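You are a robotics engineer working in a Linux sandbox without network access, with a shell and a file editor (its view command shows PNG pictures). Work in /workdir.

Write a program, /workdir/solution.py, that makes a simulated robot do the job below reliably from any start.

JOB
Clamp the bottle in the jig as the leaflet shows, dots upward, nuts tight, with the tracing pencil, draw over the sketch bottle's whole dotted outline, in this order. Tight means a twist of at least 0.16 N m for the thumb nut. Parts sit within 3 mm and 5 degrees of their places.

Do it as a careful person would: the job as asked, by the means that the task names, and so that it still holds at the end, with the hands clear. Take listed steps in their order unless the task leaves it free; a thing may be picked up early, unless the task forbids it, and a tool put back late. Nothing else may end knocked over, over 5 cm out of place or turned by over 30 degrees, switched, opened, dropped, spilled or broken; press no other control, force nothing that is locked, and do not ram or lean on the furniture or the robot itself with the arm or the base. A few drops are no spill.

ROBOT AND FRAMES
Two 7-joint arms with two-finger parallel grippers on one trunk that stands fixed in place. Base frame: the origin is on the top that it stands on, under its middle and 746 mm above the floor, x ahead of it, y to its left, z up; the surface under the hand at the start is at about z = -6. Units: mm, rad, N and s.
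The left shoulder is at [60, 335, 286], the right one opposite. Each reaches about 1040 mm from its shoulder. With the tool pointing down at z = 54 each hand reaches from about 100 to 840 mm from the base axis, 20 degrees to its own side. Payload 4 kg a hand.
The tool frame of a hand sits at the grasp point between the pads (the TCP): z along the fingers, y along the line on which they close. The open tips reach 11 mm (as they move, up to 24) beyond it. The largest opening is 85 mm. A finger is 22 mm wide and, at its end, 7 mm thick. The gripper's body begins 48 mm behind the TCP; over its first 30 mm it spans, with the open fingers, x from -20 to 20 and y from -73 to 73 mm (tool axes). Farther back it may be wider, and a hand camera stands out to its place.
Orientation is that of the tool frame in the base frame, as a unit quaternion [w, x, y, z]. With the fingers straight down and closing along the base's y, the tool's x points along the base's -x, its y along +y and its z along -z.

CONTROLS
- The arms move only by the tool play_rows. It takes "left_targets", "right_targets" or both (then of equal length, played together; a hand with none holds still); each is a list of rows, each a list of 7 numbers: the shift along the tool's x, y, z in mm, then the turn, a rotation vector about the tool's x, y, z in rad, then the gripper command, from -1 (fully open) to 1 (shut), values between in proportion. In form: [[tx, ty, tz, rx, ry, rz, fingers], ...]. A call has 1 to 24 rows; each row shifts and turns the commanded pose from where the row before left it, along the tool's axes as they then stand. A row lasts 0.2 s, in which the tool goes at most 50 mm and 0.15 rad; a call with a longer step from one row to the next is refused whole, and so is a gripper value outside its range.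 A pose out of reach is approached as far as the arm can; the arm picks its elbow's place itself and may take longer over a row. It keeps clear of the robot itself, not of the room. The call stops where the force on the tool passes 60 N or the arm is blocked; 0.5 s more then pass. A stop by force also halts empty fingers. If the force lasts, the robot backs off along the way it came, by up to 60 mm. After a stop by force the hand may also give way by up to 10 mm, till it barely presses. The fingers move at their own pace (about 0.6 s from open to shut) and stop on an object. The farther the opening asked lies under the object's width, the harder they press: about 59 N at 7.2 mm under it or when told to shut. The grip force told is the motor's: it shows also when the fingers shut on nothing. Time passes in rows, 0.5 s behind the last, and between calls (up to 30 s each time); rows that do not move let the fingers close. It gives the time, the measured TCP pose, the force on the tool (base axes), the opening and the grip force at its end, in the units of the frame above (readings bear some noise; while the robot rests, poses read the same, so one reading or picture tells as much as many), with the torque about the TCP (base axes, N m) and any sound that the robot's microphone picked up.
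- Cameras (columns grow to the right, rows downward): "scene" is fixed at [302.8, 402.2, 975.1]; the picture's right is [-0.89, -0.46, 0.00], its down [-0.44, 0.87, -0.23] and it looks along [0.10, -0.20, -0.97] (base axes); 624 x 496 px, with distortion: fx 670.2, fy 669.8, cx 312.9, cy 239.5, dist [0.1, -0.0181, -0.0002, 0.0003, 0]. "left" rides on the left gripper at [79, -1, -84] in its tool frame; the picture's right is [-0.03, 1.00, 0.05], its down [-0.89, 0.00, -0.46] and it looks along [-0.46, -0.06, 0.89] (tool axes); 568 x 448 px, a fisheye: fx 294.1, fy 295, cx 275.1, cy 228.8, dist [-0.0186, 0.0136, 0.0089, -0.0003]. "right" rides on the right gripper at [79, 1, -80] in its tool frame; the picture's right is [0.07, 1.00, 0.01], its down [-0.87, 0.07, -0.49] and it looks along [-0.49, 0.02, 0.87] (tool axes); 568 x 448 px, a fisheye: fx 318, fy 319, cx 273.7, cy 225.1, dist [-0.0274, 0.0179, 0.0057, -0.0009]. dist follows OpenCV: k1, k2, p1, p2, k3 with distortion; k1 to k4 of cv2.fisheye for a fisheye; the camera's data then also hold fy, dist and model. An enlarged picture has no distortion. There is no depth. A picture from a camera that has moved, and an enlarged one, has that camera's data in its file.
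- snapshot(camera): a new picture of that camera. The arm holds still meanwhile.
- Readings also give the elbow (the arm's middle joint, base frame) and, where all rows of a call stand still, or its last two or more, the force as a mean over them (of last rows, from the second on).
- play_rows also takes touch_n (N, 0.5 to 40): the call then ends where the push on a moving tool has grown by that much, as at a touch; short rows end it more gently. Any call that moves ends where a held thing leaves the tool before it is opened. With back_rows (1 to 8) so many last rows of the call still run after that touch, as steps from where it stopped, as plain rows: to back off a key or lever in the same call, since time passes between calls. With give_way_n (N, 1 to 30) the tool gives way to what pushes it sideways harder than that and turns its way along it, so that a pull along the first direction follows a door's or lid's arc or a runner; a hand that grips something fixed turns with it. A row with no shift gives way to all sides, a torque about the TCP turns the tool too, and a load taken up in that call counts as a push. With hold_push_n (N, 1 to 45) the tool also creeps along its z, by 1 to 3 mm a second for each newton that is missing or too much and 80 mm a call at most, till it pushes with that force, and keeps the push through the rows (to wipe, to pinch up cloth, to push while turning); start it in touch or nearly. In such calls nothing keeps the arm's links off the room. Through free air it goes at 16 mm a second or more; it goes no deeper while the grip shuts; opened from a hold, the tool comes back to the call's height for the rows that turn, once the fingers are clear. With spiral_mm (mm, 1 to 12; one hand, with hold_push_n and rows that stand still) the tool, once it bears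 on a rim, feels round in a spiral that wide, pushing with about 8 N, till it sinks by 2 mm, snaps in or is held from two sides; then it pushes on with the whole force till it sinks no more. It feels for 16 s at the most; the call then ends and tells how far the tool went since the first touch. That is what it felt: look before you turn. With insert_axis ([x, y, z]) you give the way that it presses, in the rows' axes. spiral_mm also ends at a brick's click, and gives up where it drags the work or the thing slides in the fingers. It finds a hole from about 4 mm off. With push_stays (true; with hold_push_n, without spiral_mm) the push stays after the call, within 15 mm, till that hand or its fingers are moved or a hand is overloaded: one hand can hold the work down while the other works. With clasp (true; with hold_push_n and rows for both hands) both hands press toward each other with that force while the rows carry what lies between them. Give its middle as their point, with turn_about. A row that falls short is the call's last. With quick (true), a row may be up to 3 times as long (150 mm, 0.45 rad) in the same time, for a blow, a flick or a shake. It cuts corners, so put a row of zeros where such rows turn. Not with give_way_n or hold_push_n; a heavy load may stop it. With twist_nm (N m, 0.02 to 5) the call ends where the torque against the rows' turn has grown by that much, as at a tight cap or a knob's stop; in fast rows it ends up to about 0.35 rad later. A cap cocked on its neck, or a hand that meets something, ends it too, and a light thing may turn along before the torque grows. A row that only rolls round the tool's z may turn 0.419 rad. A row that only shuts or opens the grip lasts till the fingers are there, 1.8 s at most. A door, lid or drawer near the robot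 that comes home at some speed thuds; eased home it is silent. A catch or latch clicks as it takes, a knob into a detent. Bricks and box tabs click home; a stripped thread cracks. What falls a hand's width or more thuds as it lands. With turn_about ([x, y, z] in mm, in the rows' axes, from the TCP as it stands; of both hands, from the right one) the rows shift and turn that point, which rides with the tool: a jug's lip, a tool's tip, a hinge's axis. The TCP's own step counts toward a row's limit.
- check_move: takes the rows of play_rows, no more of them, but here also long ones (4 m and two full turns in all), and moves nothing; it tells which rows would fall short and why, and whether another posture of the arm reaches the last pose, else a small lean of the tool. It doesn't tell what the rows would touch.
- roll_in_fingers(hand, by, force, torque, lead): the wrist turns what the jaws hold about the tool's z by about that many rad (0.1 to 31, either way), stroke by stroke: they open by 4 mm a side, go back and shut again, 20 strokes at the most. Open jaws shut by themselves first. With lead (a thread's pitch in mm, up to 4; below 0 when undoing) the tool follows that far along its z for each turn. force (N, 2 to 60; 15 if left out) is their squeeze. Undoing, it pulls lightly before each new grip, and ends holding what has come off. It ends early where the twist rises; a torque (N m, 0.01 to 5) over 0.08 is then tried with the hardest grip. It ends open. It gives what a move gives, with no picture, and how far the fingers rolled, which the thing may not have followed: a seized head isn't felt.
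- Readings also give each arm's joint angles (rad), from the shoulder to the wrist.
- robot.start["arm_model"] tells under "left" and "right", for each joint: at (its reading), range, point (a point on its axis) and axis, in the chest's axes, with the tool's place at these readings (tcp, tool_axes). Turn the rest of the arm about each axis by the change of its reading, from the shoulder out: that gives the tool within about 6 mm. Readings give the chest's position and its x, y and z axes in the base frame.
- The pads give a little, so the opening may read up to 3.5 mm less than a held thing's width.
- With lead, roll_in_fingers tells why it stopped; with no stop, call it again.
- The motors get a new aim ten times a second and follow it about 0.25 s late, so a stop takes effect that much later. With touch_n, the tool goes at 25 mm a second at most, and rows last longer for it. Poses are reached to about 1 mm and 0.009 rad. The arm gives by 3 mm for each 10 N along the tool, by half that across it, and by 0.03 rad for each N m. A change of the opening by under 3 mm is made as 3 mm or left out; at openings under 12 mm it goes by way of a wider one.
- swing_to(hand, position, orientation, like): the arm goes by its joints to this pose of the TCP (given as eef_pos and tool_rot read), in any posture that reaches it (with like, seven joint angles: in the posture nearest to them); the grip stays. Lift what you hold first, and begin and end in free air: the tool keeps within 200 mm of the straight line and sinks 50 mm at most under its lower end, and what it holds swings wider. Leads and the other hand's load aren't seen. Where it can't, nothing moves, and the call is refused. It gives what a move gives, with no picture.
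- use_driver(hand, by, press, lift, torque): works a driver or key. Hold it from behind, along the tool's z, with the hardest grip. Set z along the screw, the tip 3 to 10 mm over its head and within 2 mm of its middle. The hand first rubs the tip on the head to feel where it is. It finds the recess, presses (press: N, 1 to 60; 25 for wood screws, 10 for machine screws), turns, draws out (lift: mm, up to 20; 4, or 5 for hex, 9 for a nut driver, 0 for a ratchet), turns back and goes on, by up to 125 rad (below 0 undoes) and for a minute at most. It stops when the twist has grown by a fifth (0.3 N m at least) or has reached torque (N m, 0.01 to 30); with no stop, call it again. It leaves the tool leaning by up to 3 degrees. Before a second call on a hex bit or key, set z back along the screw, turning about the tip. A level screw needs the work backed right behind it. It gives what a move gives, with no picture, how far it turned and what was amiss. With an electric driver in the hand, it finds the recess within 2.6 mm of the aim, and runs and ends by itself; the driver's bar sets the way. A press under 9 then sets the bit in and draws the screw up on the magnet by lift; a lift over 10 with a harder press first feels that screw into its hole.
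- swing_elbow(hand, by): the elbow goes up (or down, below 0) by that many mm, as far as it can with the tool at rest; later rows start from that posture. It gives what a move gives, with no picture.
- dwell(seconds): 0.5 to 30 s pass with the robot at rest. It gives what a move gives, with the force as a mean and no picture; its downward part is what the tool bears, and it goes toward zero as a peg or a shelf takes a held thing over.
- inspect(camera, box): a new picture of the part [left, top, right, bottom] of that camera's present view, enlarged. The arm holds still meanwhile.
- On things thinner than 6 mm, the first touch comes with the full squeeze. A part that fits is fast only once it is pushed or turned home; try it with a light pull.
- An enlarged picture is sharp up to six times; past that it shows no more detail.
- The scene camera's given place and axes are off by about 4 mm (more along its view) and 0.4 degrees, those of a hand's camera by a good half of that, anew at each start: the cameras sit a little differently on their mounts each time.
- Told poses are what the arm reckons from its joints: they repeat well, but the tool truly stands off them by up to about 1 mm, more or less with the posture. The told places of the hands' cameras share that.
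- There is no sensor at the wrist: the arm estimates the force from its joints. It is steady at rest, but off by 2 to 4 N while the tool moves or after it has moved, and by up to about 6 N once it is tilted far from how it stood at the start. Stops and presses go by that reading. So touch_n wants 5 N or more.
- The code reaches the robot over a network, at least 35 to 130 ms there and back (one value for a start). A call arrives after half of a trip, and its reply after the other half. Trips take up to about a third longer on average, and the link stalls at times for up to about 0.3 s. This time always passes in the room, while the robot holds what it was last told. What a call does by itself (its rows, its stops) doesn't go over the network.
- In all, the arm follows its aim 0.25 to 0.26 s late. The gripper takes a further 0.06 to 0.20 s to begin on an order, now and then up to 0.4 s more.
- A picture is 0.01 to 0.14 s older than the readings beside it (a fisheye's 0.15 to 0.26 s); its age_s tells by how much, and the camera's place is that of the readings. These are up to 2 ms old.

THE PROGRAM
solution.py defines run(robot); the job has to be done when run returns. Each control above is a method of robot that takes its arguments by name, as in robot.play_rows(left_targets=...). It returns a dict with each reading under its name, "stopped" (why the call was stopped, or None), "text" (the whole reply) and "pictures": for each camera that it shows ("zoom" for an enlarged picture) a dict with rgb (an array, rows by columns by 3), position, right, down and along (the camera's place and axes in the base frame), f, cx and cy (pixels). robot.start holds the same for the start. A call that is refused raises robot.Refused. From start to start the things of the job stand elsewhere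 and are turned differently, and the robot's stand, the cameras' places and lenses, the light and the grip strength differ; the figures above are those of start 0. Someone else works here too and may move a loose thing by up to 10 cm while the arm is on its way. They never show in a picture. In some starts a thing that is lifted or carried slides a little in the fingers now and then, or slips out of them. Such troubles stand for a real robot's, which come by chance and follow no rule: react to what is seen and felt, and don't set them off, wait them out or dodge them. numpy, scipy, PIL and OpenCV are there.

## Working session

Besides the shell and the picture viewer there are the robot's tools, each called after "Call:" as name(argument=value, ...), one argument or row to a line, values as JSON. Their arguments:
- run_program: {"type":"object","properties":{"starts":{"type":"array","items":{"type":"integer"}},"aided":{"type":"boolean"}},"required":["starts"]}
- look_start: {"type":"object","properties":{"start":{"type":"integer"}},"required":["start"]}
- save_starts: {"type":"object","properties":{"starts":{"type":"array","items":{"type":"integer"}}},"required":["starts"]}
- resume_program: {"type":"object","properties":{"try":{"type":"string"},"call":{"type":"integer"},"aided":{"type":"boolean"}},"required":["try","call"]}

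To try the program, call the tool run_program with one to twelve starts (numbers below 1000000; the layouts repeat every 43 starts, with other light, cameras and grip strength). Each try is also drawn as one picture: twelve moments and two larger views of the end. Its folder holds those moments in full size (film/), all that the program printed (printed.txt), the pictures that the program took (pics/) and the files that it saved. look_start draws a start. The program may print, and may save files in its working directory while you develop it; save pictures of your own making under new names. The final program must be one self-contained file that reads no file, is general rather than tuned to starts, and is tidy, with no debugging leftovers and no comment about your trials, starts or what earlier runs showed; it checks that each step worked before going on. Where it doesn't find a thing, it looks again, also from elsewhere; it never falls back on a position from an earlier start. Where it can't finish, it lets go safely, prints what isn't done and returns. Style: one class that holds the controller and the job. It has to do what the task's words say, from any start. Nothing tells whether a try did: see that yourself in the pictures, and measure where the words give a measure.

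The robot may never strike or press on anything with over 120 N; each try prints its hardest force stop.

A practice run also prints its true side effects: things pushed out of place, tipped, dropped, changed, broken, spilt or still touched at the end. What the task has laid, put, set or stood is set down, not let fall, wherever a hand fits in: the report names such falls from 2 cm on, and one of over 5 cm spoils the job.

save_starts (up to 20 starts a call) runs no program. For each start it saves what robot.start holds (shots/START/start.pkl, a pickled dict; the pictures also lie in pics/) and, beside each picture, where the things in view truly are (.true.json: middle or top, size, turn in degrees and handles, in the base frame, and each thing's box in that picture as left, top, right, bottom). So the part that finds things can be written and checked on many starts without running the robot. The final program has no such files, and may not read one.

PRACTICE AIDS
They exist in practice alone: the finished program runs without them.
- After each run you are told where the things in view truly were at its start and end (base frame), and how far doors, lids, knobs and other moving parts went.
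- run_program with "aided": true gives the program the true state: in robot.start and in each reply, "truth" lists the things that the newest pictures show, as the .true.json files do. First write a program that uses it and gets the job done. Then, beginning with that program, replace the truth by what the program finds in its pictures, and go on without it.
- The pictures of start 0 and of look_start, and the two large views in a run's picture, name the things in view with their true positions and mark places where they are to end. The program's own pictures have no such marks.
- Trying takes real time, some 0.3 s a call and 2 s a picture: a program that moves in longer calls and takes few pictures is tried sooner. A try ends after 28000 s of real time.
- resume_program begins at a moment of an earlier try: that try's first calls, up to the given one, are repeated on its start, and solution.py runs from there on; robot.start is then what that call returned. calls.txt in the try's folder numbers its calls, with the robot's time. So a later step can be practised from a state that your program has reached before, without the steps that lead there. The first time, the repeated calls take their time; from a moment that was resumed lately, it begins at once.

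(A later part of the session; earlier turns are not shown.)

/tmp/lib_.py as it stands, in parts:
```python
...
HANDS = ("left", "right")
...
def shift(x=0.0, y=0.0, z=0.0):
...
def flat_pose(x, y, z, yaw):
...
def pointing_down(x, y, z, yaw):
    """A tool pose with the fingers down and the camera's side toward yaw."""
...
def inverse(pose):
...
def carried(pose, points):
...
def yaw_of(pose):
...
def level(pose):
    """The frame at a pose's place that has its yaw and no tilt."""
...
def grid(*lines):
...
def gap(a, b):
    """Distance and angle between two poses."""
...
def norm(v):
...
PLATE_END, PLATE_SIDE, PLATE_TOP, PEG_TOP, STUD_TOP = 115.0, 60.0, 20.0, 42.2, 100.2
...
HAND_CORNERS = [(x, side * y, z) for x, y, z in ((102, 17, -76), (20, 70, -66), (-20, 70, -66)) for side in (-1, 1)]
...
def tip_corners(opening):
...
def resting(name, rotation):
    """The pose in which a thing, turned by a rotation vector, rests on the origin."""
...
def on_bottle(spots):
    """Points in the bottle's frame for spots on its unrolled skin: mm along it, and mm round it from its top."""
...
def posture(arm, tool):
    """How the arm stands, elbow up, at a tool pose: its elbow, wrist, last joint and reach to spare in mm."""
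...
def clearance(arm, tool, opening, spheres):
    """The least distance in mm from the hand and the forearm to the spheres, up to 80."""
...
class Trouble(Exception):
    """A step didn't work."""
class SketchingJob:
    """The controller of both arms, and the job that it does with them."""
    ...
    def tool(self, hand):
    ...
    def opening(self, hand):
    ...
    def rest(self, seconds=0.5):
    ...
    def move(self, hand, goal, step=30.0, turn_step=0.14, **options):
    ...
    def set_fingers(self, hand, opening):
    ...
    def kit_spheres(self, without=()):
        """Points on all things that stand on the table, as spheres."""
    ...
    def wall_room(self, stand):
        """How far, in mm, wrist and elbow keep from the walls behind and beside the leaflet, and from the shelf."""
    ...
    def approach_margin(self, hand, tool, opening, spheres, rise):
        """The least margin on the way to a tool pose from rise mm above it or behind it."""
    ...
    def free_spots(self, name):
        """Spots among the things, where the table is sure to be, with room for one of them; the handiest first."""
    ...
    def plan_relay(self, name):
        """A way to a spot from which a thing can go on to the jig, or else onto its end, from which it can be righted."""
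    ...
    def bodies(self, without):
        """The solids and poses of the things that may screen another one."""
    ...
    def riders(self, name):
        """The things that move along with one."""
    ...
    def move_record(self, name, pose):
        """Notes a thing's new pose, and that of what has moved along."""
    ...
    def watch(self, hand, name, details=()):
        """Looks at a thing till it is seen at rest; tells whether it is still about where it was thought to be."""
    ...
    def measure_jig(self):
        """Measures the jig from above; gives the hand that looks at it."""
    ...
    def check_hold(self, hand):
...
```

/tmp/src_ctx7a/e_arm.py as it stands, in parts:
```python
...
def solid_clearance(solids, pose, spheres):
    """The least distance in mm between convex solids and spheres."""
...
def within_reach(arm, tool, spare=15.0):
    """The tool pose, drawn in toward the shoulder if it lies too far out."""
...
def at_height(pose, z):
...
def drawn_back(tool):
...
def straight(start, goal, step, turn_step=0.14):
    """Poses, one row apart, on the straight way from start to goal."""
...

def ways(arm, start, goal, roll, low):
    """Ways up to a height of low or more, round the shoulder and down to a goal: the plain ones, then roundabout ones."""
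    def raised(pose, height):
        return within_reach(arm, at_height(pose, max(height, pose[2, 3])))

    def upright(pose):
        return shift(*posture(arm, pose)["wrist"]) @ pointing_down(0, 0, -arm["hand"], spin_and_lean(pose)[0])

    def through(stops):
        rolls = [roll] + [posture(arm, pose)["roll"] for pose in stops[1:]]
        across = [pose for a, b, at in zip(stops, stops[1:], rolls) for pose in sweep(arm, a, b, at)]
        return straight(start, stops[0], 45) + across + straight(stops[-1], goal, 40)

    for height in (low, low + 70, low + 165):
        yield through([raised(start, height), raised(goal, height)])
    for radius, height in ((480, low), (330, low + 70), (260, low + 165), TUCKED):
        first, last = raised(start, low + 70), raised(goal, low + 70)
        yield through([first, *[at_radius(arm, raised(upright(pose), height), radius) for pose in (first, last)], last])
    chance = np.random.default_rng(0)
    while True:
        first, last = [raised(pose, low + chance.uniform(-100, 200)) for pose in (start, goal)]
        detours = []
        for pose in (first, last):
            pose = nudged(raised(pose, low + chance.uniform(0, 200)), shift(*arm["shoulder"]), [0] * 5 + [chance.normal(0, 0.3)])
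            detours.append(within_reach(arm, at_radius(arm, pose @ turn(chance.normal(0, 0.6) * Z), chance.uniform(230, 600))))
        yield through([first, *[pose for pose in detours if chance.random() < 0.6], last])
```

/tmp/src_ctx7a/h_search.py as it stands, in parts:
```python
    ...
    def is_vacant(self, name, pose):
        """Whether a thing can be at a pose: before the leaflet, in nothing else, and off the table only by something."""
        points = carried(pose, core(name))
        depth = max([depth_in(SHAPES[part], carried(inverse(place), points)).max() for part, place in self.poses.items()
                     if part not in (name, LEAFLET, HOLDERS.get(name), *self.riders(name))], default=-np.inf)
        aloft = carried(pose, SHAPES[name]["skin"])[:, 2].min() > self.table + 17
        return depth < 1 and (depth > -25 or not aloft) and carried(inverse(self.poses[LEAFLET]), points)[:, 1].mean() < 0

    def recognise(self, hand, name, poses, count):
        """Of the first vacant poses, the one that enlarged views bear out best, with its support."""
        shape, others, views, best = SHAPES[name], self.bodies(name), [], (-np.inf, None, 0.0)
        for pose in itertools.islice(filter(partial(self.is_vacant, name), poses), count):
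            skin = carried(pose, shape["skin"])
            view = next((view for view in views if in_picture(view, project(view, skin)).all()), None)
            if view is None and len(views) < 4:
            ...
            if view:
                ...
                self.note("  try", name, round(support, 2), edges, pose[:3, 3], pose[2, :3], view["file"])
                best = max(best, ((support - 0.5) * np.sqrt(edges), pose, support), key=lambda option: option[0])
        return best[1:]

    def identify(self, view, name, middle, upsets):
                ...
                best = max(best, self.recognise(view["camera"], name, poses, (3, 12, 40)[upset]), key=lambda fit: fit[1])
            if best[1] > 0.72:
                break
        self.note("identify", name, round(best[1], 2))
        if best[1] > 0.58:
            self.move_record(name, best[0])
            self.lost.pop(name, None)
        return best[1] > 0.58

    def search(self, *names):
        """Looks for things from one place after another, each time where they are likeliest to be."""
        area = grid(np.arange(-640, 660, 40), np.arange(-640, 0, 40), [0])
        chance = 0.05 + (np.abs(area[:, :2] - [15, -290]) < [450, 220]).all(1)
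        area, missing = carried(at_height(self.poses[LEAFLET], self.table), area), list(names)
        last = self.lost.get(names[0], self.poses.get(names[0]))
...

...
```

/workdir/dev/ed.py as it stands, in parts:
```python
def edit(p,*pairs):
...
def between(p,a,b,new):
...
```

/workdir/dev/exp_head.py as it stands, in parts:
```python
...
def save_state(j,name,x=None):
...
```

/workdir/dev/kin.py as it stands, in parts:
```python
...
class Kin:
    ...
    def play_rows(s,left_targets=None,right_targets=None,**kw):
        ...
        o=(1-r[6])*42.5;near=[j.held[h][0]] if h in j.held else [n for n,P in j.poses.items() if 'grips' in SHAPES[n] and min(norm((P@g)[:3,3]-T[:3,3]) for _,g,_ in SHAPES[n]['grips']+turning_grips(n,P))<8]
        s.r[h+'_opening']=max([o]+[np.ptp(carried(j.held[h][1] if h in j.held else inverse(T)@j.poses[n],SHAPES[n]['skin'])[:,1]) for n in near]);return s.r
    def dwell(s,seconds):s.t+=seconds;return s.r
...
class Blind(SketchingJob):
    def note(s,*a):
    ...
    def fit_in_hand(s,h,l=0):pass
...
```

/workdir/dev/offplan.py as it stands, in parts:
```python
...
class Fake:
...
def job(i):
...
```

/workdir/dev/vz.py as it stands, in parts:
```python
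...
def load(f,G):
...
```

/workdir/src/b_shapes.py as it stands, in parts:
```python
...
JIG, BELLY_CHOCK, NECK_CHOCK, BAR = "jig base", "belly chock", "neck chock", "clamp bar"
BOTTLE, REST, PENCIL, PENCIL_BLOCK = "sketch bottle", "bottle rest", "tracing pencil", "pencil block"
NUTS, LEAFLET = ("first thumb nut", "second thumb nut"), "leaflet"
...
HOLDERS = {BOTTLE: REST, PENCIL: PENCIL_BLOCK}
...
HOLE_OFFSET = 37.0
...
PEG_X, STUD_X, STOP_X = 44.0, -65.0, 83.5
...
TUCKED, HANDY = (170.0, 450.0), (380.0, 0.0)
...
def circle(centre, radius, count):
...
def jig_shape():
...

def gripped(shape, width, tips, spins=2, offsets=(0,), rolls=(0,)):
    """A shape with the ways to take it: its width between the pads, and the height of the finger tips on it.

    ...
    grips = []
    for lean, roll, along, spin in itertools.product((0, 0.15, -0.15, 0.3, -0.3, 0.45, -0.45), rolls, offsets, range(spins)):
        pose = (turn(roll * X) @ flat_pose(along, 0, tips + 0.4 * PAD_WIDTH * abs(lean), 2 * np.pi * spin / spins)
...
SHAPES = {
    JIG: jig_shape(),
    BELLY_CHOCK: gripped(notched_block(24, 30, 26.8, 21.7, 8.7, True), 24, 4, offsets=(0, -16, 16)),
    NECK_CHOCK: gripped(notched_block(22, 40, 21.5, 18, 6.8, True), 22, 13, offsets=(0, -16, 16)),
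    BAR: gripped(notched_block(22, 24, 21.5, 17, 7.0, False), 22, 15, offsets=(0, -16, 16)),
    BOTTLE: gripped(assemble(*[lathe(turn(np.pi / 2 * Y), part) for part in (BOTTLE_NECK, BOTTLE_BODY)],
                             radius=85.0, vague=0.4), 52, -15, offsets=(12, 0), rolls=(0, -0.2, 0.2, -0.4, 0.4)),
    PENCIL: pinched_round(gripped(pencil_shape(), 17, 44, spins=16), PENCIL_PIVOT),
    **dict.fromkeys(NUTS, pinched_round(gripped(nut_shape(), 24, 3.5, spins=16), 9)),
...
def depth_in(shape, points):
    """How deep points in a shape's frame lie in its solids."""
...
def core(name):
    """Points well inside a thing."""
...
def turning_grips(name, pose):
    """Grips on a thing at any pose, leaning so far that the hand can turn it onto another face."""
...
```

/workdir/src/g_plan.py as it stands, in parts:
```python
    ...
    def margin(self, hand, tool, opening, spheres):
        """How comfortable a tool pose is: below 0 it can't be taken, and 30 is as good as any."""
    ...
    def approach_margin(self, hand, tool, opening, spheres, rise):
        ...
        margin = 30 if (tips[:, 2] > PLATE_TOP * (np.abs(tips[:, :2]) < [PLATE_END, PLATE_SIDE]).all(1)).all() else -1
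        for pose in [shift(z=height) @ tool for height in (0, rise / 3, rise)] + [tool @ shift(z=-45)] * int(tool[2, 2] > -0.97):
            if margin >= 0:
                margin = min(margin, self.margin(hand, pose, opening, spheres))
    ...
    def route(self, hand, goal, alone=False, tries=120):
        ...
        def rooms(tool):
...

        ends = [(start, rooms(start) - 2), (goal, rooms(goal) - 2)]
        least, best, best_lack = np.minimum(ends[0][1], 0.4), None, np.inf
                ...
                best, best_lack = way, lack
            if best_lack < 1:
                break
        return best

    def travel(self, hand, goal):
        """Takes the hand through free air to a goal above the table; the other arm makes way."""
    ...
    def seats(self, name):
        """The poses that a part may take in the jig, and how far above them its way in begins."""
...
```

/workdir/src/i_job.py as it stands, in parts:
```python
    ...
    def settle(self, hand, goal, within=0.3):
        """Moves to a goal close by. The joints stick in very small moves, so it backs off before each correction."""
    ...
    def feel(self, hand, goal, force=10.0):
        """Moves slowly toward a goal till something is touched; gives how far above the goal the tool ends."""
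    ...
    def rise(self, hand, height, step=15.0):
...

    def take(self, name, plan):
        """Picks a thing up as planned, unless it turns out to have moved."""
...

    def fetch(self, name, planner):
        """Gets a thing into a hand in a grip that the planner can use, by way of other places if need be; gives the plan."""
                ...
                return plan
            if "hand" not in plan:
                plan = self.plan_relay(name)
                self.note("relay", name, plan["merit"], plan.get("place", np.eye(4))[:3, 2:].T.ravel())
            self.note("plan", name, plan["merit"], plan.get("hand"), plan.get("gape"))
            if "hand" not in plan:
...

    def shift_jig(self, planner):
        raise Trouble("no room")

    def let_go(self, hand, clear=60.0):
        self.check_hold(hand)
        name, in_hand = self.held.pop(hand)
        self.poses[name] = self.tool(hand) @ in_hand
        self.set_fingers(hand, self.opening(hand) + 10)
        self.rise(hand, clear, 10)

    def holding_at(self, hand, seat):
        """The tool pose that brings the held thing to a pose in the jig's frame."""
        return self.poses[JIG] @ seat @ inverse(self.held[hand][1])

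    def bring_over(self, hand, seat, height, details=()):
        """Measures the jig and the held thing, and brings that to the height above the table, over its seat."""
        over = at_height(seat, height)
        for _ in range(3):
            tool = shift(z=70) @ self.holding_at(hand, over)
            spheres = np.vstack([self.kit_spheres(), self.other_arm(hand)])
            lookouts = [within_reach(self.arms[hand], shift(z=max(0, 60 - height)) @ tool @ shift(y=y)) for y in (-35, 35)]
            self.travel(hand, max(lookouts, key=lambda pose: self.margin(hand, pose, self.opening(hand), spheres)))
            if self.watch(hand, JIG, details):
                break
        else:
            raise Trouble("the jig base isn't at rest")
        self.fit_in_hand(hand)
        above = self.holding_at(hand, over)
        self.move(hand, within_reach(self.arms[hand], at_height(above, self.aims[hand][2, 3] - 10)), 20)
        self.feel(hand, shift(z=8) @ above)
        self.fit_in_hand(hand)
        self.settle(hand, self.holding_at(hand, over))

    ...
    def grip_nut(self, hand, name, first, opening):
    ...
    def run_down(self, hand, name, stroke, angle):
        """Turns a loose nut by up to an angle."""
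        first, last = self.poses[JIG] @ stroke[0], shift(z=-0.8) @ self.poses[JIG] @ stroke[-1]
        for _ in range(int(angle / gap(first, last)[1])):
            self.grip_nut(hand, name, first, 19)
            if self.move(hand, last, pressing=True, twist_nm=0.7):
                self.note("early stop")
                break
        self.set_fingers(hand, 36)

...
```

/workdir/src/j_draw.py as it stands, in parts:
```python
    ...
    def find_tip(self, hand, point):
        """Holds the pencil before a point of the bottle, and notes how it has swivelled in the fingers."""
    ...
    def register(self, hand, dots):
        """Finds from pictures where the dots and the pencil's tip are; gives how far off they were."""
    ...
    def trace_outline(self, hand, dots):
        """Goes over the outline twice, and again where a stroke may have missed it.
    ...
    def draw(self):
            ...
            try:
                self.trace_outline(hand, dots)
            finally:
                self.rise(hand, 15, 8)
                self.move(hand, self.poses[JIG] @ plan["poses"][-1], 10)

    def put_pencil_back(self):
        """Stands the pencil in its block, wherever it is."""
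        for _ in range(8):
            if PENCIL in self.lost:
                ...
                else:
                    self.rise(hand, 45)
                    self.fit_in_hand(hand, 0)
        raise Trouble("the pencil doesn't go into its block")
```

```bash
cd /workdir/dev && cp -r ../src /tmp/src_ctx8a && cat ed.py && python3 - <<'E'
from ed import *
edit('src/h_search.py',
('''        """Whether a thing can be at a pose: before the leaflet, in nothing else, and off the table only by something."""
        points = carried(pose, core(name))
        depth = max([depth_in(SHAPES[part], carried(inverse(place), points)).max() for part, place in self.poses.items()
                     if part not in (name, LEAFLET, HOLDERS.get(name), *self.riders(name))], default=-np.inf)
        aloft = carried(pose, SHAPES[name]["skin"])[:, 2].min() > self.table + 17
        return depth < 1 and (depth > -25 or not aloft) and carried(inverse(self.poses[LEAFLET]), points)[:, 1].mean() < 0
''','''        """Whether a thing can be at a pose: in nothing else, and off the table only if it has fallen onto something."""
        points = carried(pose, core(name))
        depths = {part: depth_in(SHAPES[part], carried(inverse(place), points)).max() for part, place in self.poses.items()
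                  if part not in (name, LEAFLET, HOLDERS.get(name), *self.riders(name))}
        aloft = carried(pose, SHAPES[name]["skin"])[:, 2].min() > self.table + 17
        borne = name in self.lost and any(depth > -25 for part, depth in depths.items() if part not in NUTS)
        return (max(depths.values(), default=0) < 1 and (borne or not aloft)
                and in_work_area((inverse(self.poses[LEAFLET]) @ pose)[:3, 3]))
'''),
('''        """Of the first vacant poses, the one that enlarged views bear out best, with its support."""
        shape, others, views, best = SHAPES[name], self.bodies(name), [], (-np.inf, None, 0.0)''',
'''        """Of the first vacant poses, the one that enlarged views bear out best, with its support beyond chance."""
        shape, others, views, best = SHAPES[name], self.bodies(name), [], (None, 0.0)'''),
('''                best = max(best, ((support - 0.5) * np.sqrt(edges), pose, support), key=lambda option: option[0])
        return best[1:]''','''                best = max(best, (pose, support - 2 / np.sqrt(edges + 1)), key=lambda fit: fit[1])
        return best'''),
('best[1] > 0.72','best[1] > 0.6'),
('''        if best[1] > 0.58:''','''        if best[1] > 0.49:'''),
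('return best[1] > 0.58','return best[1] > 0.49'),
('''        area = grid(np.arange(-640, 660, 40), np.arange(-640, 0, 40), [0])
        chance = 0.05 + (np.abs(area[:, :2] - [15, -290]) < [450, 220]).all(1)
''','''        area = grid(np.arange(-640, 660, 40), np.arange(-640, 160, 40), [0])
        area = area[in_work_area(area)]
        chance = 0.05 + (np.abs(area[:, :2] - [15, -270]) < [450, 240]).all(1)
'''))
edit('src/b_shapes.py',('''def gripped(shape''','''def in_work_area(points):
    """Which points in the leaflet's frame lie before it or beside it."""
    return points[..., 1] < 130 * (np.abs(points[..., 0]) > 230)


def gripped(shape'''))
edit('src/i_job.py',('''        """Turns a loose nut by up to an angle."""
        first, last = self.poses[JIG] @ stroke[0], shift(z=-0.8) @ self.poses[JIG] @ stroke[-1]
        for _ in range(int(angle / gap(first, last)[1])):
            self.grip_nut(hand, name, first, 19)
            if self.move(hand, last, pressing=True, twist_nm=0.7):
                self.note("early stop")
                break
''','''        """Turns a loose nut by up to an angle, or till it resists twice in a row."""
        first, last = self.poses[JIG] @ stroke[0], shift(z=-0.8) @ self.poses[JIG] @ stroke[-1]
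        stops = 0
        while angle > gap(first, last)[1] and stops < 2:
            self.grip_nut(hand, name, first, 19)
            stops = stops + 1 if self.move(hand, last, pressing=True, twist_nm=0.7) else 0
            angle -= gap(first, self.tool(hand))[1]
        self.note("run down", angle, stops)
'''))
E
export OMP_NUM_THREADS=1; cat > /tmp/t4.py <<'E'
import sys;sys.path.insert(0,'/workdir/dev')
from offplan import *
j=job(4)
for n,p in j.poses.items():print(n,p[:3,3],np.degrees(yaw_of(p)).round())
n=NUTS[0];around=j.kit_spheres([n])
for h in HANDS:
    arm=j.arms[h];print(arm['shoulder'])
    out=[]
    for c,g,w in SHAPES[n]['grips']+turning_grips(n,j.poses[n]):
        T=j.poses[n]@g;st=posture(arm,T)
        out.append((round(j.approach_margin(h,T,33,around,45)),round(st['spare']),round(j.wall_room(st)),round(st['roll'],1),round(clearance(arm,T,33,j.trunk)),round(clearance(arm,T,33,around[len(j.trunk):])),T[:3,2].round(2)))
    for o in sorted(out,key=lambda o:-o[0])[:8]:print(h,*o)
E
python3 /tmp/t4.py; cp ../shots/4/pics/000_scene.png /tmp/m.png
```

```text
def edit(p,*pairs):
    p='/workdir/'+p;s=open(p).read()
    for a,b in pairs:
        assert a in s,(p,a);s=s.replace(a,b,1)
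    open(p,'w').write(s)
def between(p,a,b,new):
    p='/workdir/'+p;s=open(p).read();i=s.index(a);k=s.index(b,i+1) if b else len(s);open(p,'w').write(s[:i]+new+s[k:])
jig base [ 300. -229.   -7.] -50.0
belly chock [193. -16.  -7.] -130.0
neck chock [ 283. -490.   -7.] 77.0
sketch bottle [ 543. -465.   31.] -118.0
clamp bar [ 384. -137.   -7.] 55.0
first thumb nut [ 132. -286.   -7.] -106.0
second thumb nut [ 146. -105.   -7.] 34.0
tracing pencil [ 458. -319.    4.] 120.0
leaflet [469.48 -54.28  -7.  ] -56.0
pencil block [ 458. -319.   -7.] -58.0
bottle rest [ 543. -465.   31.] -118.0
[ 59.97 330.09 285.9 ]
left 17 154 299 -1.3 9 5 [-0.38 -0.21 -0.9 ]
left 5 207 306 -1.5 7 4 [-0.27 -0.34 -0.9 ]
left -2 161 498 0.9 -59 49 [ 0.69 -0.2  -0.7 ]
left -2 44 514 0.9 -70 48 [ 0.7   0.17 -0.7 ]
left -2 99 255 -0.9 3 -1 [-0.7  -0.17 -0.7 ]
left -2 219 253 -0.7 5 -11 [-0.52 -0.5  -0.7 ]
left -2 175 300 2.9 -10 5 [-0.2  -0.69 -0.7 ]
left -2 217 459 -2.6 -29 57 [ 0.5  -0.52 -0.7 ]
[  59.83 -329.91  285.9 ]
right -1 35 531 3.0 -66 55 [ 0.57 -0.59 -0.57]
right -2 58 324 0.1 -13 4 [-0.69  0.2  -0.7 ]
right -2 75 268 0.0 3 -1 [-0.7  -0.17 -0.7 ]
right -2 77 258 0.0 5 -11 [-0.52 -0.5  -0.7 ]
right -2 61 297 -0.0 -10 5 [-0.2  -0.69 -0.7 ]
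right -2 32 382 -0.1 -10 28 [ 0.17 -0.7  -0.7 ]
right -2 26 367 0.1 -15 33 [-0.5   0.52 -0.7 ]
right -2 26 367 -3.0 -15 39 [-0.5   0.52 -0.7 ]
```

View /tmp/m.png

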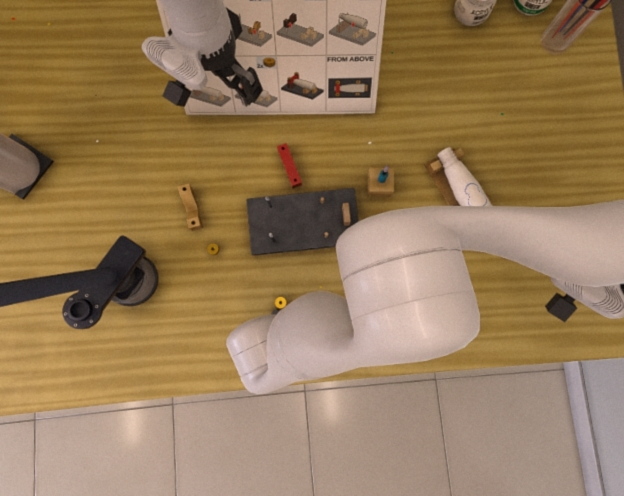

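```bash
cd /workdir/dev && python3 - <<'E'
from ed import *
edit('src/b_shapes.py',('    JIG: jig_shape(),','    JIG: gripped(jig_shape(), 40, 32, offsets=(97,)),'))
between('src/i_job.py','    def take(self, name, plan):','    def fetch(','''    def grasp(self, name, plan):
        """Shuts the fingers on a thing as planned, unless it turns out to have moved; tells which."""
        hand, grip, width = plan["hand"], plan["grip"], plan["width"]
        self.set_fingers(hand, width + plan["gape"])
        self.travel(hand, within_reach(self.arms[hand], drawn_back(self.poses[name] @ grip)))
        if not self.watch(hand, name):
            return False
        goal = self.poses[name] @ grip
        for pose in (goal @ shift(z=-45), goal):
            self.feel(hand, pose)
            if gap(self.tool(hand), pose)[0] > 3.5:
                self.move(hand, self.tool(hand) @ shift(z=-50), 10)
                raise Trouble(f"something is in the way of the {name}")
        self.settle(hand, goal, 0.35 if name in NUTS else 0.8)
        self.set_fingers(hand, 0)
        self.rest()
        if abs(self.opening(hand) - width) > 3:
            self.set_fingers(hand, width + plan["gape"])
            self.rise(hand, 60)
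            raise Trouble(f"the fingers missed the {name}")
        return True

    def take(self, name, plan):
        hand = plan["hand"]
        if self.grasp(name, plan):
            self.held[hand] = name, inverse(self.tool(hand)) @ self.poses.pop(name)
            self.rise(hand, 45 if name in HOLDERS else 25, 6)
            self.check_hold(hand)

''')
between('src/i_job.py','    def shift_jig(','    def let_go(','''    def shift_jig(self, planner):
        """Slides the jig by its end stop a little way out of a tight spot, if possible to where the planner finds a way."""
        def ease(pose):
            ends = carried(pose, grid((STUD_X, STOP_X), (-HOLE_OFFSET, HOLE_OFFSET), [0]))[:, :2]
            spans = cdist(ends, [(0, 0), *[arm["shoulder"][:2] for arm in self.arms.values()]])
            return min(spans.min(), 1000 - spans[:, 1:].min(1).max(), 1200 - spans.max())

        start, around = self.poses[JIG], self.kit_spheres(without=[JIG, *self.fitted])
        places = [start @ flat_pose(*spot, yaw) for spot in circle(0 * Z, 42, 12)[:, :3] for yaw in (0, -0.2, 0.2, -0.4, 0.4)]
        places = [place for place in sorted(places, key=ease, reverse=True) if solid_clearance(SHAPES[JIG]["solids"], place, around) > 8]
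        plans = (self.plan(JIG, start, SHAPES[JIG]["grips"], [place], touched=self.fitted) for place in places)
        chosen = None
        for plan in itertools.islice((plan for plan in plans if "hand" in plan), 8):
            self.move_record(JIG, plan["place"])
            works = "hand" in planner()
            self.move_record(JIG, start)
            if works or chosen is None and ease(plan["place"]) > ease(start) + 15 and ease(start) < 250:
                chosen = plan
            if works:
                break
        if chosen is None:
            raise Trouble("there is no room for the hands")
        self.note("shift", JIG, ease(start), works)
        if self.grasp(JIG, chosen):
            hand = chosen["hand"]
            self.move(hand, chosen["place"] @ chosen["grip"], 3, 0.03, pressing=True)
            self.move_record(JIG, at_height(level(self.tool(hand) @ inverse(chosen["grip"])), self.table))
            self.set_fingers(hand, chosen["width"] + chosen["gape"])
            self.rise(hand, 70)
            self.measure_jig()

''')
edit('src/i_job.py',('''        if "hand" not in plan:
            raise Trouble(f"there is no room to turn the {name}")
''','''        if "hand" not in plan:
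            self.shift_jig(partial(self.plan_screwing, name))
            raise Trouble(f"there is no room to turn the {name}")
'''))
edit('src/g_plan.py',('''        for pose in [shift(z=height) @ tool for height in (0, rise / 3, rise)] + [tool @ shift(z=-45)] * int(tool[2, 2] > -0.97):
''','''        poses = [shift(z=height) @ tool for height in (0, rise / 3, rise)] + [tool @ shift(z=-45)] * int(tool[2, 2] > -0.97)
        for pose in poses + [within_reach(self.arms[hand], drawn_back(tool))]:
'''),
('''            if best_lack < 1:
                break
        return best
''','''            if best_lack < 1:
                break
        return sunk([start, *best], lowest) if best and name else best
'''),
('''        ends = [(start, rooms(start) - 2)''','''        def lowest(tool):
            """How low a load can go here. It is carried low, so that it can't fall far."""
            wanted, z = rooms(tool).clip(None, 22) - 2, tool[2, 3]
            while z > self.table + hang + 30 and (rooms(at_height(tool, z - 10)) >= wanted.clip(least)).all():
                z -= 10
            return z

        ends = [(start, rooms(start) - 2)'''))
edit('src/e_arm.py',('''def ways(arm''','''def sunk(way, lowest):
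    """A way at half its pace, with the poses between its ends sunk as far as lowest and a gentle slope allow."""
    way = [way[0], *[pose for a, b in zip(way, way[1:]) for pose in straight(a, b, 25)]]
    along = np.cumsum([0] + [norm((b - a)[:2, 3]) + 100 * gap(a, b)[1] for a, b in zip(way, way[1:])])
    heights = np.array([way[0][2, 3], *map(lowest, way[1:-1]), way[-1][2, 3]])
    heights = (heights - 1.5 * (np.abs(along - along[:, None]) - 1).clip(0)).max(1)
    way = [at_height(pose, min(height, pose[2, 3])) for pose, height in zip(way, heights)]
    return [pose for a, b in zip(way, way[1:]) if not np.allclose(a, b) for pose in straight(a, b, 30)] or way[-1:]


def ways(arm'''))
edit('src/i_job.py',('''            tool = shift(z=70) @ self.holding_at(hand, over)''','''            tool = shift(z=35) @ self.holding_at(hand, over)'''),
('shift(z=max(0, 60 - height)) @ tool @ shift(y=y)) for y in (-35, 35)]','shift(z=max(0, 75 - height)) @ tool @ shift(y=y)) for y in (-40, 40)]'))
edit('dev/kin.py',("s.r[h+'_opening']=max([o]+[np.ptp(","s.r[h+'_opening']=max([o]+[40 if n==JIG else np.ptp("))
E
export OMP_NUM_THREADS=1; time python3 kin.py 0 4 15 31 10 21 23 0 20 | cut -c1-300
```

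```text
4/0 sim 489 cpu 26 l28/9/B l28/9/B r7 worst (-11, 'tightening t', 'arm', 'screw>__exit__>holding_down>move') relay first thumb nut -inf shift jig base 212
15/0 sim 484 cpu 26 r-17/5/P r-23/5/P r12 worst 0 shift jig base 127 [tightsecond thumb nut: urn the second thumb nut]
31/0 sim 112 cpu 5  worst 7 [fittihe sketch bottle: r way for the right hand]*8 FAIL
10/0 sim 439 cpu 23 r28/9/B r23/9/B r4 worst 0 [fitti the belly chock: r way for the right hand]
21/0 sim 515 cpu 32 r23/9/B r23/9/B l5 worst -6 
23/0 sim 504 cpu 33 l17/9/B l23/9/B l9 worst 4 
0/0 sim 429 cpu 24 r27/9/B r27/9/B l10 worst -5 [tracicing the outline: ar way for the left hand] [putti the pencil back: ar way for the left hand]*8 FAIL
20/0 sim 121 cpu 8  worst 7 [fittihe sketch bottle: ar way for the left hand]*8 FAIL
real	1m30.354s
user	2m54.306s
sys	0m1.491s
```

```bash
cd /workdir/dev && python3 - <<'E'
from ed import *
edit('src/i_job.py',('''        over = at_height(seat, height)
        for _ in range(3):
            tool = shift(z=35) @ self.holding_at(hand, over)
''','''        over, bottom = at_height(seat, height), SHAPES[self.held[hand][0]]["skin"][:, 2].min()
        for _ in range(3):
            tool = self.holding_at(hand, at_height(seat, max(height + 35, STUD_TOP + 15 - bottom)))
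'''),('shift(z=max(0, 75 - height)) @ tool @ shift(y=y)','tool @ shift(y=y)'))
E
export OMP_NUM_THREADS=1; time python3 kin.py 0 31 20 3 17 29 37| cut -c1-300;  python3 top.py 0 0 10 3 17 29 37 | grep goal
```

```text
31/0 sim 465 cpu 38 r-25/5/P r-6/5/P r-3 worst -1 shift jig base 136 [tightsecond thumb nut: urn the second thumb nut]
20/0 sim 554 cpu 32 l24/9/B l16/9/B r28/9/B r28/9/B l9 worst 0 [tight first thumb nut: e jig can't be held down]*2
3/0 sim 448 cpu 21 l23/9/B l27/9/B l9 worst (-11, 'tightening t', 'arm', 'screw>__exit__>holding_down>move') 
17/0 sim 507 cpu 53 l22/9/B r18/9/B r4 worst 5 relay clamp bar 16 relay clamp bar 30
29/0 sim 479 cpu 29 r18/9/B r21/9/B l23/9/B l-3 worst -7 REACH(fitti the belly chock roll)*2 [tightsecond thumb nut: e jig can't be held down] [tracicing the outline: r way for the right hand]
37/0 sim 438 cpu 29 l26/9/B r28/9/B r28/9/B r16 worst (-11, 'tightening t', 'arm', 'screw>__exit__>holding_down>move') [tight first thumb nut: e jig can't be held down]
  goal: trunk 38 kit 35 arm 9 alone True
  goal: trunk -11 kit 22 arm 7 alone False
  goal: trunk 42 kit -0 arm 8 alone False
  goal: trunk 42 kit -1 arm 18 alone False
real	1m51.526s
user	3m14.945s
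sys	0m6.138s
```

View /tmp/m.png

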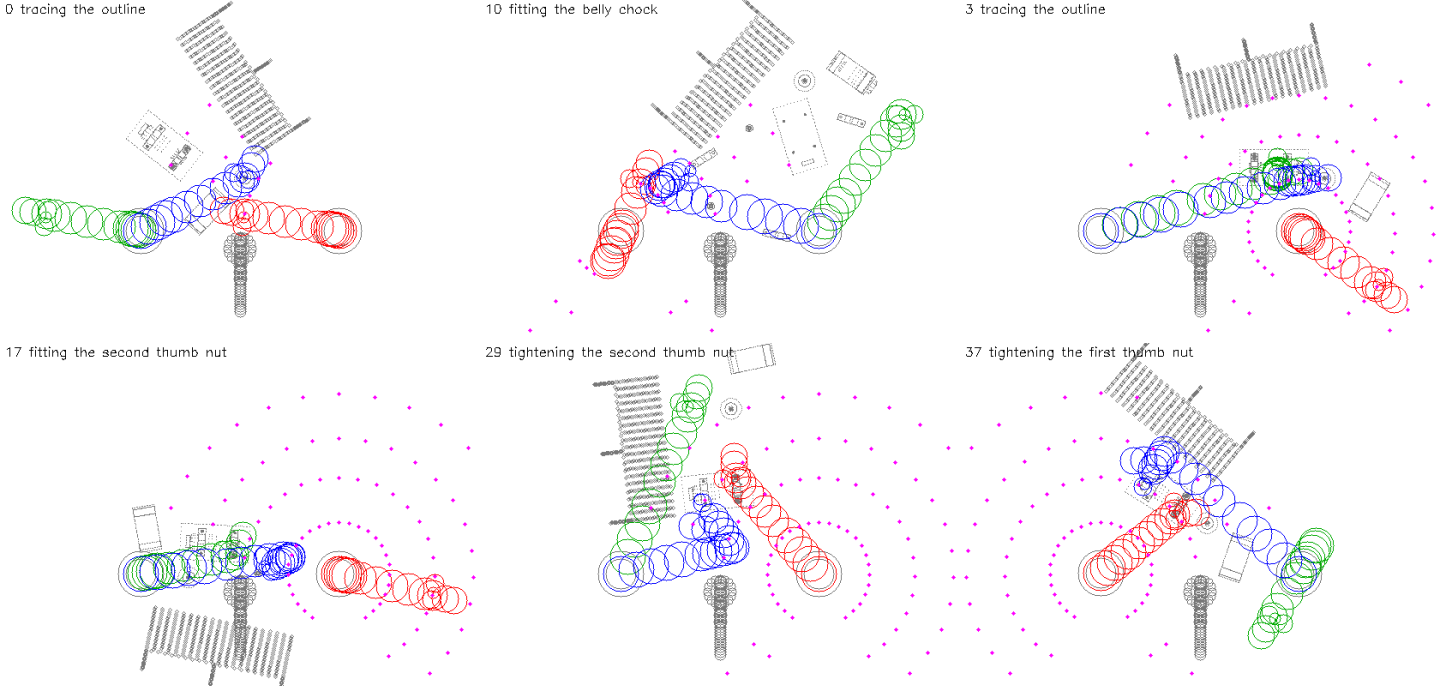

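```bash
cd /workdir/dev && grep -n "def sunk\|def shift_jig\|def grasp\|def in_work_area\|STUD_TOP + 15" ../src/*.py && grep -n "for azimuth" -A3 ../src/g_plan.py
```

```text
../src/b_shapes.py:216:def in_work_area(points):
../src/e_arm.py:164:def sunk(way, lowest):
../src/i_job.py:28:    def grasp(self, name, plan):
../src/i_job.py:85:    def shift_jig(self, planner):
../src/i_job.py:131:            tool = self.holding_at(hand, at_height(seat, max(height + 35, STUD_TOP + 15 - bottom)))
119:        for azimuth, (radius, height) in itertools.product(np.linspace(-2.6, 2.6, 27), (TUCKED, (320, 250), (450, 250), (600, 380))):
120-            x, y = arm["shoulder"][:2] + radius * np.array([np.cos(azimuth), np.sin(azimuth)])
121-            place = pointing_down(x, y, self.table + height, azimuth)
122-            if self.wall_room(posture(arm, place)) > 0 and clearance(arm, place, 85, kit) > 30:
```

```bash
cd /workdir && cat src/d1_dots.py
```

```text
# ---------------------------------------------------------------- the dotted outline

BELLY_RADIUS, SKIN_STEP = 26.0, 0.15
PENCIL_PUSH, SIDE_GIVE, END_GIVE = 2.6, 0.7, 0.37
SKIN_GRID = np.stack(np.meshgrid(np.arange(-25, 72, SKIN_STEP), np.arange(-32, 32, SKIN_STEP)), -1)


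def bottle_radius(x):
    return np.interp(x, *np.transpose(BOTTLE_BODY[:-2]))


def on_bottle(spots):
    """Points in the bottle's frame for spots on its unrolled skin: mm along it, and mm round it from its top."""
    along, angle = spots[..., 0], spots[..., 1] / BELLY_RADIUS
    return np.stack([along, bottle_radius(along) * np.sin(angle), bottle_radius(along) * np.cos(angle)], -1)


def unrolled(view, pose):
    """The bottle's upper side, unrolled over SKIN_GRID: its colours as shares of its own white."""
    image = sample(view["rgb"].astype(np.float32), project(view, carried(pose, on_bottle(SKIN_GRID))))
    image = cv2.GaussianBlur(image, (0, 0), 0.2 / SKIN_STEP) + 10
    return image / (cv2.medianBlur((image - 10).astype(np.uint8), int(3 / SKIN_STEP) * 2 + 1) + 10.0)


def blue_dots(skin):
    """The spots of the blue dots on an unrolled skin."""
    blue = cv2.GaussianBlur((skin[..., 2] - skin[..., 0]) * (skin[..., 0] < 0.8), (0, 0), 0.4 / SKIN_STEP)
    peaks = (blue == ndimage.maximum_filter(blue, int(2.4 / SKIN_STEP))) & (blue > max(0.06, 0.25 * blue.max()))
    return SKIN_GRID[peaks]


def closed_loop(spots):
    """The largest chain of spots, in the order of the shortest way round it."""
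    apart = norm(spots[:, None] - spots)
    labels = connected_components(apart < 7)[1]
    order, rest = [], list(np.flatnonzero(labels == np.bincount(labels).argmax()))
    while rest:
        order.append(rest.pop(apart[order[-1], rest].argmin() if order else 0))
    for _, (i, k) in itertools.product(range(5), itertools.combinations(range(len(order)), 2)):
        a, b, c, d = order[i - 1], order[i], order[k - 1], order[k]
        if apart[a, c] + apart[b, d] < apart[a, b] + apart[c, d] - 1e-6:
            order[i:k] = order[i:k][::-1]
    return spots[order]


def lead_tip(view, pencil):
    """The pixel of a held pencil's tip, found by the bare wood of its point before the white bottle; or None."""
    per_mm, (behind, tip) = view["f"] / gap(view["pose"], pencil)[0], project(view, carried(pencil, [5 * Z, 0 * Z]))
    half, across = int(8 * per_mm), unit(tip - behind)[::-1] * [1, -1]

    def cone(low, high, more):
        rings = np.vstack([circle(height * Z, 0.3 + 0.23 * height + more, 16)[:, :3] for height in (low, high)])
        corners = cv2.convexHull((project(view, carried(pencil, rings)) - tip + half).round().astype(np.int32))
        return cv2.fillConvexPoly(np.zeros((2 * half + 1,) * 2, np.float32), corners, 1)

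    def aside(image, middle):
        return (np.moveaxis(np.indices(image.shape)[::-1], 0, -1) - middle) @ across / per_mm

    image = tones(view, 0.12 * per_mm)
    redness = image[..., 0] - image[..., 2]
    redness = (redness - np.median(redness[image[..., 2] > np.median(image[..., 2])])).clip(0, 0.3)
    around = cone(0, 6, 2) * (1 - cone(2.5, 16, 0.1))
    wood, *sides = [cv2.filter2D(redness, -1, part / (part.sum() + 1e-6))
                    for part in (cone(3, 8, 0), around * (aside(around, half) < 0), around * (aside(around, half) > 0))]
    _, score, _, pixel = cv2.minMaxLoc((wood - np.maximum(*sides)) * (np.abs(aside(wood, tip)) < 2))
    return np.array(pixel, float) if score > 0.12 else None


def evenly(loop, spacing):
    """Spots at about that spacing round a closed loop."""
    loop = np.vstack([loop, loop[:1]])
    lengths = np.append(0, np.cumsum(norm(np.diff(loop, axis=0))))
    at = np.linspace(0, lengths[-1], int(lengths[-1] / spacing) + 1, endpoint=False)
    return np.column_stack([np.interp(at, lengths, part) for part in loop.T])


def downhill_strokes(loop):
    """The indices of four overlapping strokes that cover a loop, each from the bottle's top down to its side."""
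    near, far = [(sense * loop[:, 0] + np.abs(loop[:, 1])).argmin() for sense in (1, -1)]
    strokes = []
    for first, last in itertools.product((near, far), (loop[:, 1].argmin(), loop[:, 1].argmax())):
        length = (last - first + len(loop) // 2) % len(loop) - len(loop) // 2
        strokes.append((first + np.sign(length) * np.arange(-10, abs(length) + 17)) % len(loop))
    return strokes


def follow_dots(view, pose, dots):
    """The bottle's pose, close to the given one, that puts its known dots where a view shows them; or None."""
    per_mm, slack = view["f"] / gap(view["pose"], pose)[0], np.array([3, 3, 2, 0.05, 0.01, 0.03])

    def places(spots, twist):
        return project(view, carried(nudged(pose, pose, twist * slack), on_bottle(spots))) / per_mm

    twist = np.zeros(6)
    seen = places(blue_dots(unrolled(view, pose)), twist)
    shifts = seen[:, None] - places(dots, twist)
    pairs = np.argwhere(norm(shifts) < 12)
    agree = cdist(*[shifts[tuple(pairs.T)]] * 2) < 0.9
    if agree.sum(1).max(initial=0) < 12:
        return None
    which, known = pairs[agree[agree.sum(1).argmax()]].T
    for _ in range(3):
        twist = least_squares(lambda t: np.append((places(dots[known], t) - seen[which]) / 0.2, t), twist).x
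        which, known = np.nonzero(cdist(seen, places(dots, twist)) < 0.9)
    return nudged(pose, pose, twist * slack)


def outward_at(spot):
    return unit(on_bottle(spot) * [0, 1, 1])


def skin_height(points):
    """How far points in the bottle's frame lie above its skin."""
    return norm(points[..., 1:]) - bottle_radius(points[..., 0])


def spot_under(point):
    return np.array([point[0], BELLY_RADIUS * np.arctan2(point[1], point[2])])
```

```bash
cd /workdir/dev && python3 - <<'E'
from ed import *
edit('src/g_plan.py',('''        for azimuth, (radius, height) in itertools.product(np.linspace(-2.6, 2.6, 27), (TUCKED, (320, 250), (450, 250), (600, 380))):
            x, y = arm["shoulder"][:2] + radius * np.array([np.cos(azimuth), np.sin(azimuth)])
            place = pointing_down(x, y, self.table + height, azimuth)
            if self.wall_room(posture(arm, place)) > 0 and clearance(arm, place, 85, kit) > 30:
''','''        rings = [(*ring, 0) for ring in (TUCKED, (320, 250), (450, 250), (600, 380))] + [(240, 380, spin) for spin in (0, -1.3, 1.3)]
        for azimuth, (radius, height, spin) in itertools.product(np.linspace(-2.6, 2.6, 27), rings):
            x, y = arm["shoulder"][:2] + radius * np.array([np.cos(azimuth), np.sin(azimuth)])
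            place = pointing_down(x, y, self.table + height, azimuth + spin)
            if self.margin(hand, place, 85, kit) > 0 and clearance(arm, place, 85, kit) > 30:
'''))
edit('src/b_shapes.py',('offsets=(0,), rolls=(0,)):','offsets=(0,), rolls=(0,), leans=(0, 0.15, -0.15, 0.3, -0.3, 0.45, -0.45)):'),
('itertools.product((0, 0.15, -0.15, 0.3, -0.3, 0.45, -0.45), rolls','itertools.product(leans, rolls'),
('17, 44, spins=16)','17, 44, spins=16, leans=(0, 0.15, -0.15, 0.3, 0.45))'))
edit('src/j_draw.py',('''                    self.rise(hand, 45)
                    self.fit_in_hand(hand, 0)
''','''                    self.rise(hand, 45)
                    self.look_at_tip(hand)
'''),('''    def put_pencil_back(self):''','''    def look_at_tip(self, hand):
        plan = self.plan(PENCIL, None, [], *self.seats(PENCIL), [JIG, *self.fitted])
        if "hand" in plan:
            self.travel(hand, shift(z=35) @ plan["place"] @ plan["grip"])
            self.find_tip(hand, on_bottle(np.array([33.0, 0.0])))

    def put_pencil_back(self):'''),
('''                self.trace_outline(hand, dots)
            finally:
''','''                self.trace_outline(hand, dots)
            except Trouble:
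                if hand in self.held:
                    self.rise(hand, 16)
                    self.register(hand, dots)
                raise
            finally:
'''))
E
cat > x_job.py <<'E'
class Late(Exception):pass
class Job(Noted):
    def attempt(s,step,tries=4):return super().attempt(step,tries)
    def rest(s,*a):
        if s.reading['time']>1750 and not getattr(s,'late',0):s.late=1;raise Late()
        super().rest(*a)
    def steps(s):
        for title,step in super().steps():
            def go(title=title,step=step):
                s.note('STEP',title,round(s.reading['time']))
                if not s.spoilt and title in('fitting the belly chock','tightening the first thumb nut','tracing the outline'):save_state(s,title[:3]+'.pkl')
                step()
            yield title,go
    def recover(s):
        s.ntr=getattr(s,'ntr',0)+1
        if s.ntr<5:save_state(s,f'trouble{s.ntr}.pkl')
        super().recover()
def run(robot):
    import traceback
    robot=Spy(robot);j=Job(robot)
    try:j.run()
    except Exception:r=traceback.format_exc();robot.note('CRASH',r);print('CRASH',r[-100:])
    j.late=1;save_state(j,'end.pkl')
E
export OMP_NUM_THREADS=1; time python3 kin.py 0 0 10 | cut -c1-300; time python3 kin.py 100 0 1 2 3 4 5 6 7 8 9 10 11 | cut -c1-400
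```

```text
0/0 sim 430 cpu 20 r27/9/B r27/9/B l10 worst -5 
10/0 sim 438 cpu 27 r28/9/B r23/9/B r4 worst 0 [fitti the belly chock: r way for the right hand]
0/100 sim 433 cpu 19 r26/9/B r27/9/B l11 worst (-9, 'tightening t', 'arm', 'attempt>screw>tighten>move') upset belly chock 0
1/100 sim 179 cpu 19  worst 9 upset first thumb nut 0 REACH(fitti the belly chock roll)*2 [fitting the clamp bar: r way for the right hand]*6 [fitting the clamp bar: ar way for the left hand]*2 FAIL
2/100 sim 526 cpu 31 l-18/9/P r23/9/B r3 worst (-16, 'tracing the ', 'arm', 'attempt>draw>trace_outline>move') upset sketch bottle 0
3/100 sim 558 cpu 32 l23/9/B l23/9/B r2 worst 7 upset tracing pencil 0 REACH(tracicing the outline far)*4
4/100 sim 502 cpu 28 l28/9/B l28/9/B r7 worst (-11, 'tightening t', 'arm', 'screw>__exit__>holding_down>move') upset clamp bar 0 relay first thumb nut -inf shift jig base 212
5/100 sim 509 cpu 30 l27/9/B l21/9/B r4 worst (-17, 'tightening t', 'arm', 'worker>one>attempt>screw') upset neck chock 1 relay clamp bar -7 relay clamp bar 14 [fitting the clamp bar: ar way for the left hand] relay clamp bar 7
6/100 sim 544 cpu 47 r26/9/B r25/9/B l10 worst -7 upset belly chock 2 relay belly chock 16 REACH(fitti the belly chock roll)*3 relay belly chock 26 [fitti first thumb nut: r way for the right hand]*2
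7/100 sim 448 cpu 21 r22/9/B l12/9/B l-5 worst 6 upset first thumb nut 0
8/100 sim 471 cpu 29 r23/9/B r20/9/B l26/9/B r4 worst -3 upset sketch bottle 0 [tightsecond thumb nut: e jig can't be held down]
9/100 sim 558 cpu 36 r22/9/B r27/9/B r4 worst (-11, 'tightening t', 'arm', 'screw>__exit__>holding_down>move') upset tracing pencil 0 [tracicing the outline: ar way for the left hand]
10/100 sim 421 cpu 20 r28/9/B r23/9/B r4 worst 0 upset clamp bar 1 [fitti the belly chock: r way for the right hand]
11/100 sim 460 cpu 28 r19/9/B r9/5/B r-9 worst 1 upset neck chock 1 relay neck chock 19 relay neck chock 30 [fittig the neck chock: ar way for the left hand] relay neck chock 24
real	0m27.680s
user	0m45.822s
sys	0m1.844s

real	2m58.945s
user	5m37.864s
sys	0m0.194s
```

```bash
cd /workdir/dev && export OMP_NUM_THREADS=1; cat > /tmp/t218.py <<'E'
import sys;sys.path.insert(0,'/workdir/dev')
from offplan import *
def load_job(f):
    st=pickle.load(open(f,'rb'));j=SketchingJob.__new__(SketchingJob);R=Fake(0);R.start=st.pop('start');st.pop('x');vars(j).update(st);j.robot=R;return j
j=load_job('/workdir/runs/037_start218/end.pkl')
for n,p in j.poses.items():print(n,p[:3,3],p[:3,2])
n=NUTS[1];around=j.kit_spheres([n]);print(j.free_spots(n),j.table)
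G=turning_grips(n,j.poses[n])
for h in HANDS:
    print(h,[round(j.approach_margin(h,j.poses[n]@g,33,around,45)) for c,g,w in G][:27])
ends=np.unique([side * np.pi / 2 * axis for axis, _, _ in SHAPES[n].get("pinches", []) if not axis[2] for side in (1, -1)], axis=0)
spot=j.free_spots(n)[0]
for c,g,w in G[:9]:
    o=[]
    for r in ends:
        T=flat_pose(*spot,j.table,0)@resting(n,r)@g
        o.append((T[2,2],carried(T,tip_corners(34))[:,2].min()-j.table,carried(T,HAND_CORNERS)[:,2].min()-j.table))
    print(np.array(min(o)))
t=time.time();print(j.plan_relay(n),time.time()-t)
E
python3 /tmp/t218.py
```

```text
leaflet [ 488.2  -201.55   -6.  ] [0. 0. 1.]
jig base [ 269.13 -246.07  -10.3 ] [-0.  0.  1.]
pencil block [ 234.04 -415.3    -9.49] [-0.  0.  1.]
tracing pencil [ 234.04 -415.3     2.51] [-0.  0.  1.]
bottle rest [ 163.08 -558.81   30.84] [-0.  0.  1.]
belly chock [ 268.75 -289.95    9.97] [ 0. -0.  1.]
neck chock [ 268.14 -180.39    8.28] [0.01 0.   1.  ]
sketch bottle [ 269.3  -247.9    50.91] [-0.  0.  1.]
clamp bar [ 270.07 -181.08   50.38] [-0. -0.  1.]
first thumb nut [ 306.23 -181.13   81.38] [-0.  0.  1.]
second thumb nut [301.34 -10.8    3.7 ] [ 0.  0. -1.]
[array([340., -20.]), array([340.,  80.]), array([240.,   0.]), array([240., 100.]), array([240., 200.]), array([140.,  60.]), array([140., -60.]), array([ 400., -100.]), array([ 400., -200.]), array([140., 160.])] -10.303884156835082
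left [30, 30, 30, 29, -12, 1, -2, -3, -48, 30, 18, 30, 12, -10, -53, -2, -80, -48, 30, 30, 30, 18, 5, 2, -2, -6, -48]
right [30, 19, 30, 12, -5, 11, -2, 2, -48, 30, 30, 30, 19, 30, -53, -2, -80, -48, -2, -6, 2, -7, -28, -7, -68, -7, -79]
[ -0.    0.8 -90.2]
[ -0.3   -1.12 -58.74]
[-0.3  -1.12 16.64]
[ -0.56  -1.89 -20.98]
[-0.56 -1.89 41.05]
[-0.72 -1.73  6.05]
[-0.72 -1.73 56.  ]
[-0.82 -1.16 29.24]
[-0.82 -1.16 67.35]
{'merit': -inf} 31.393706798553467
```

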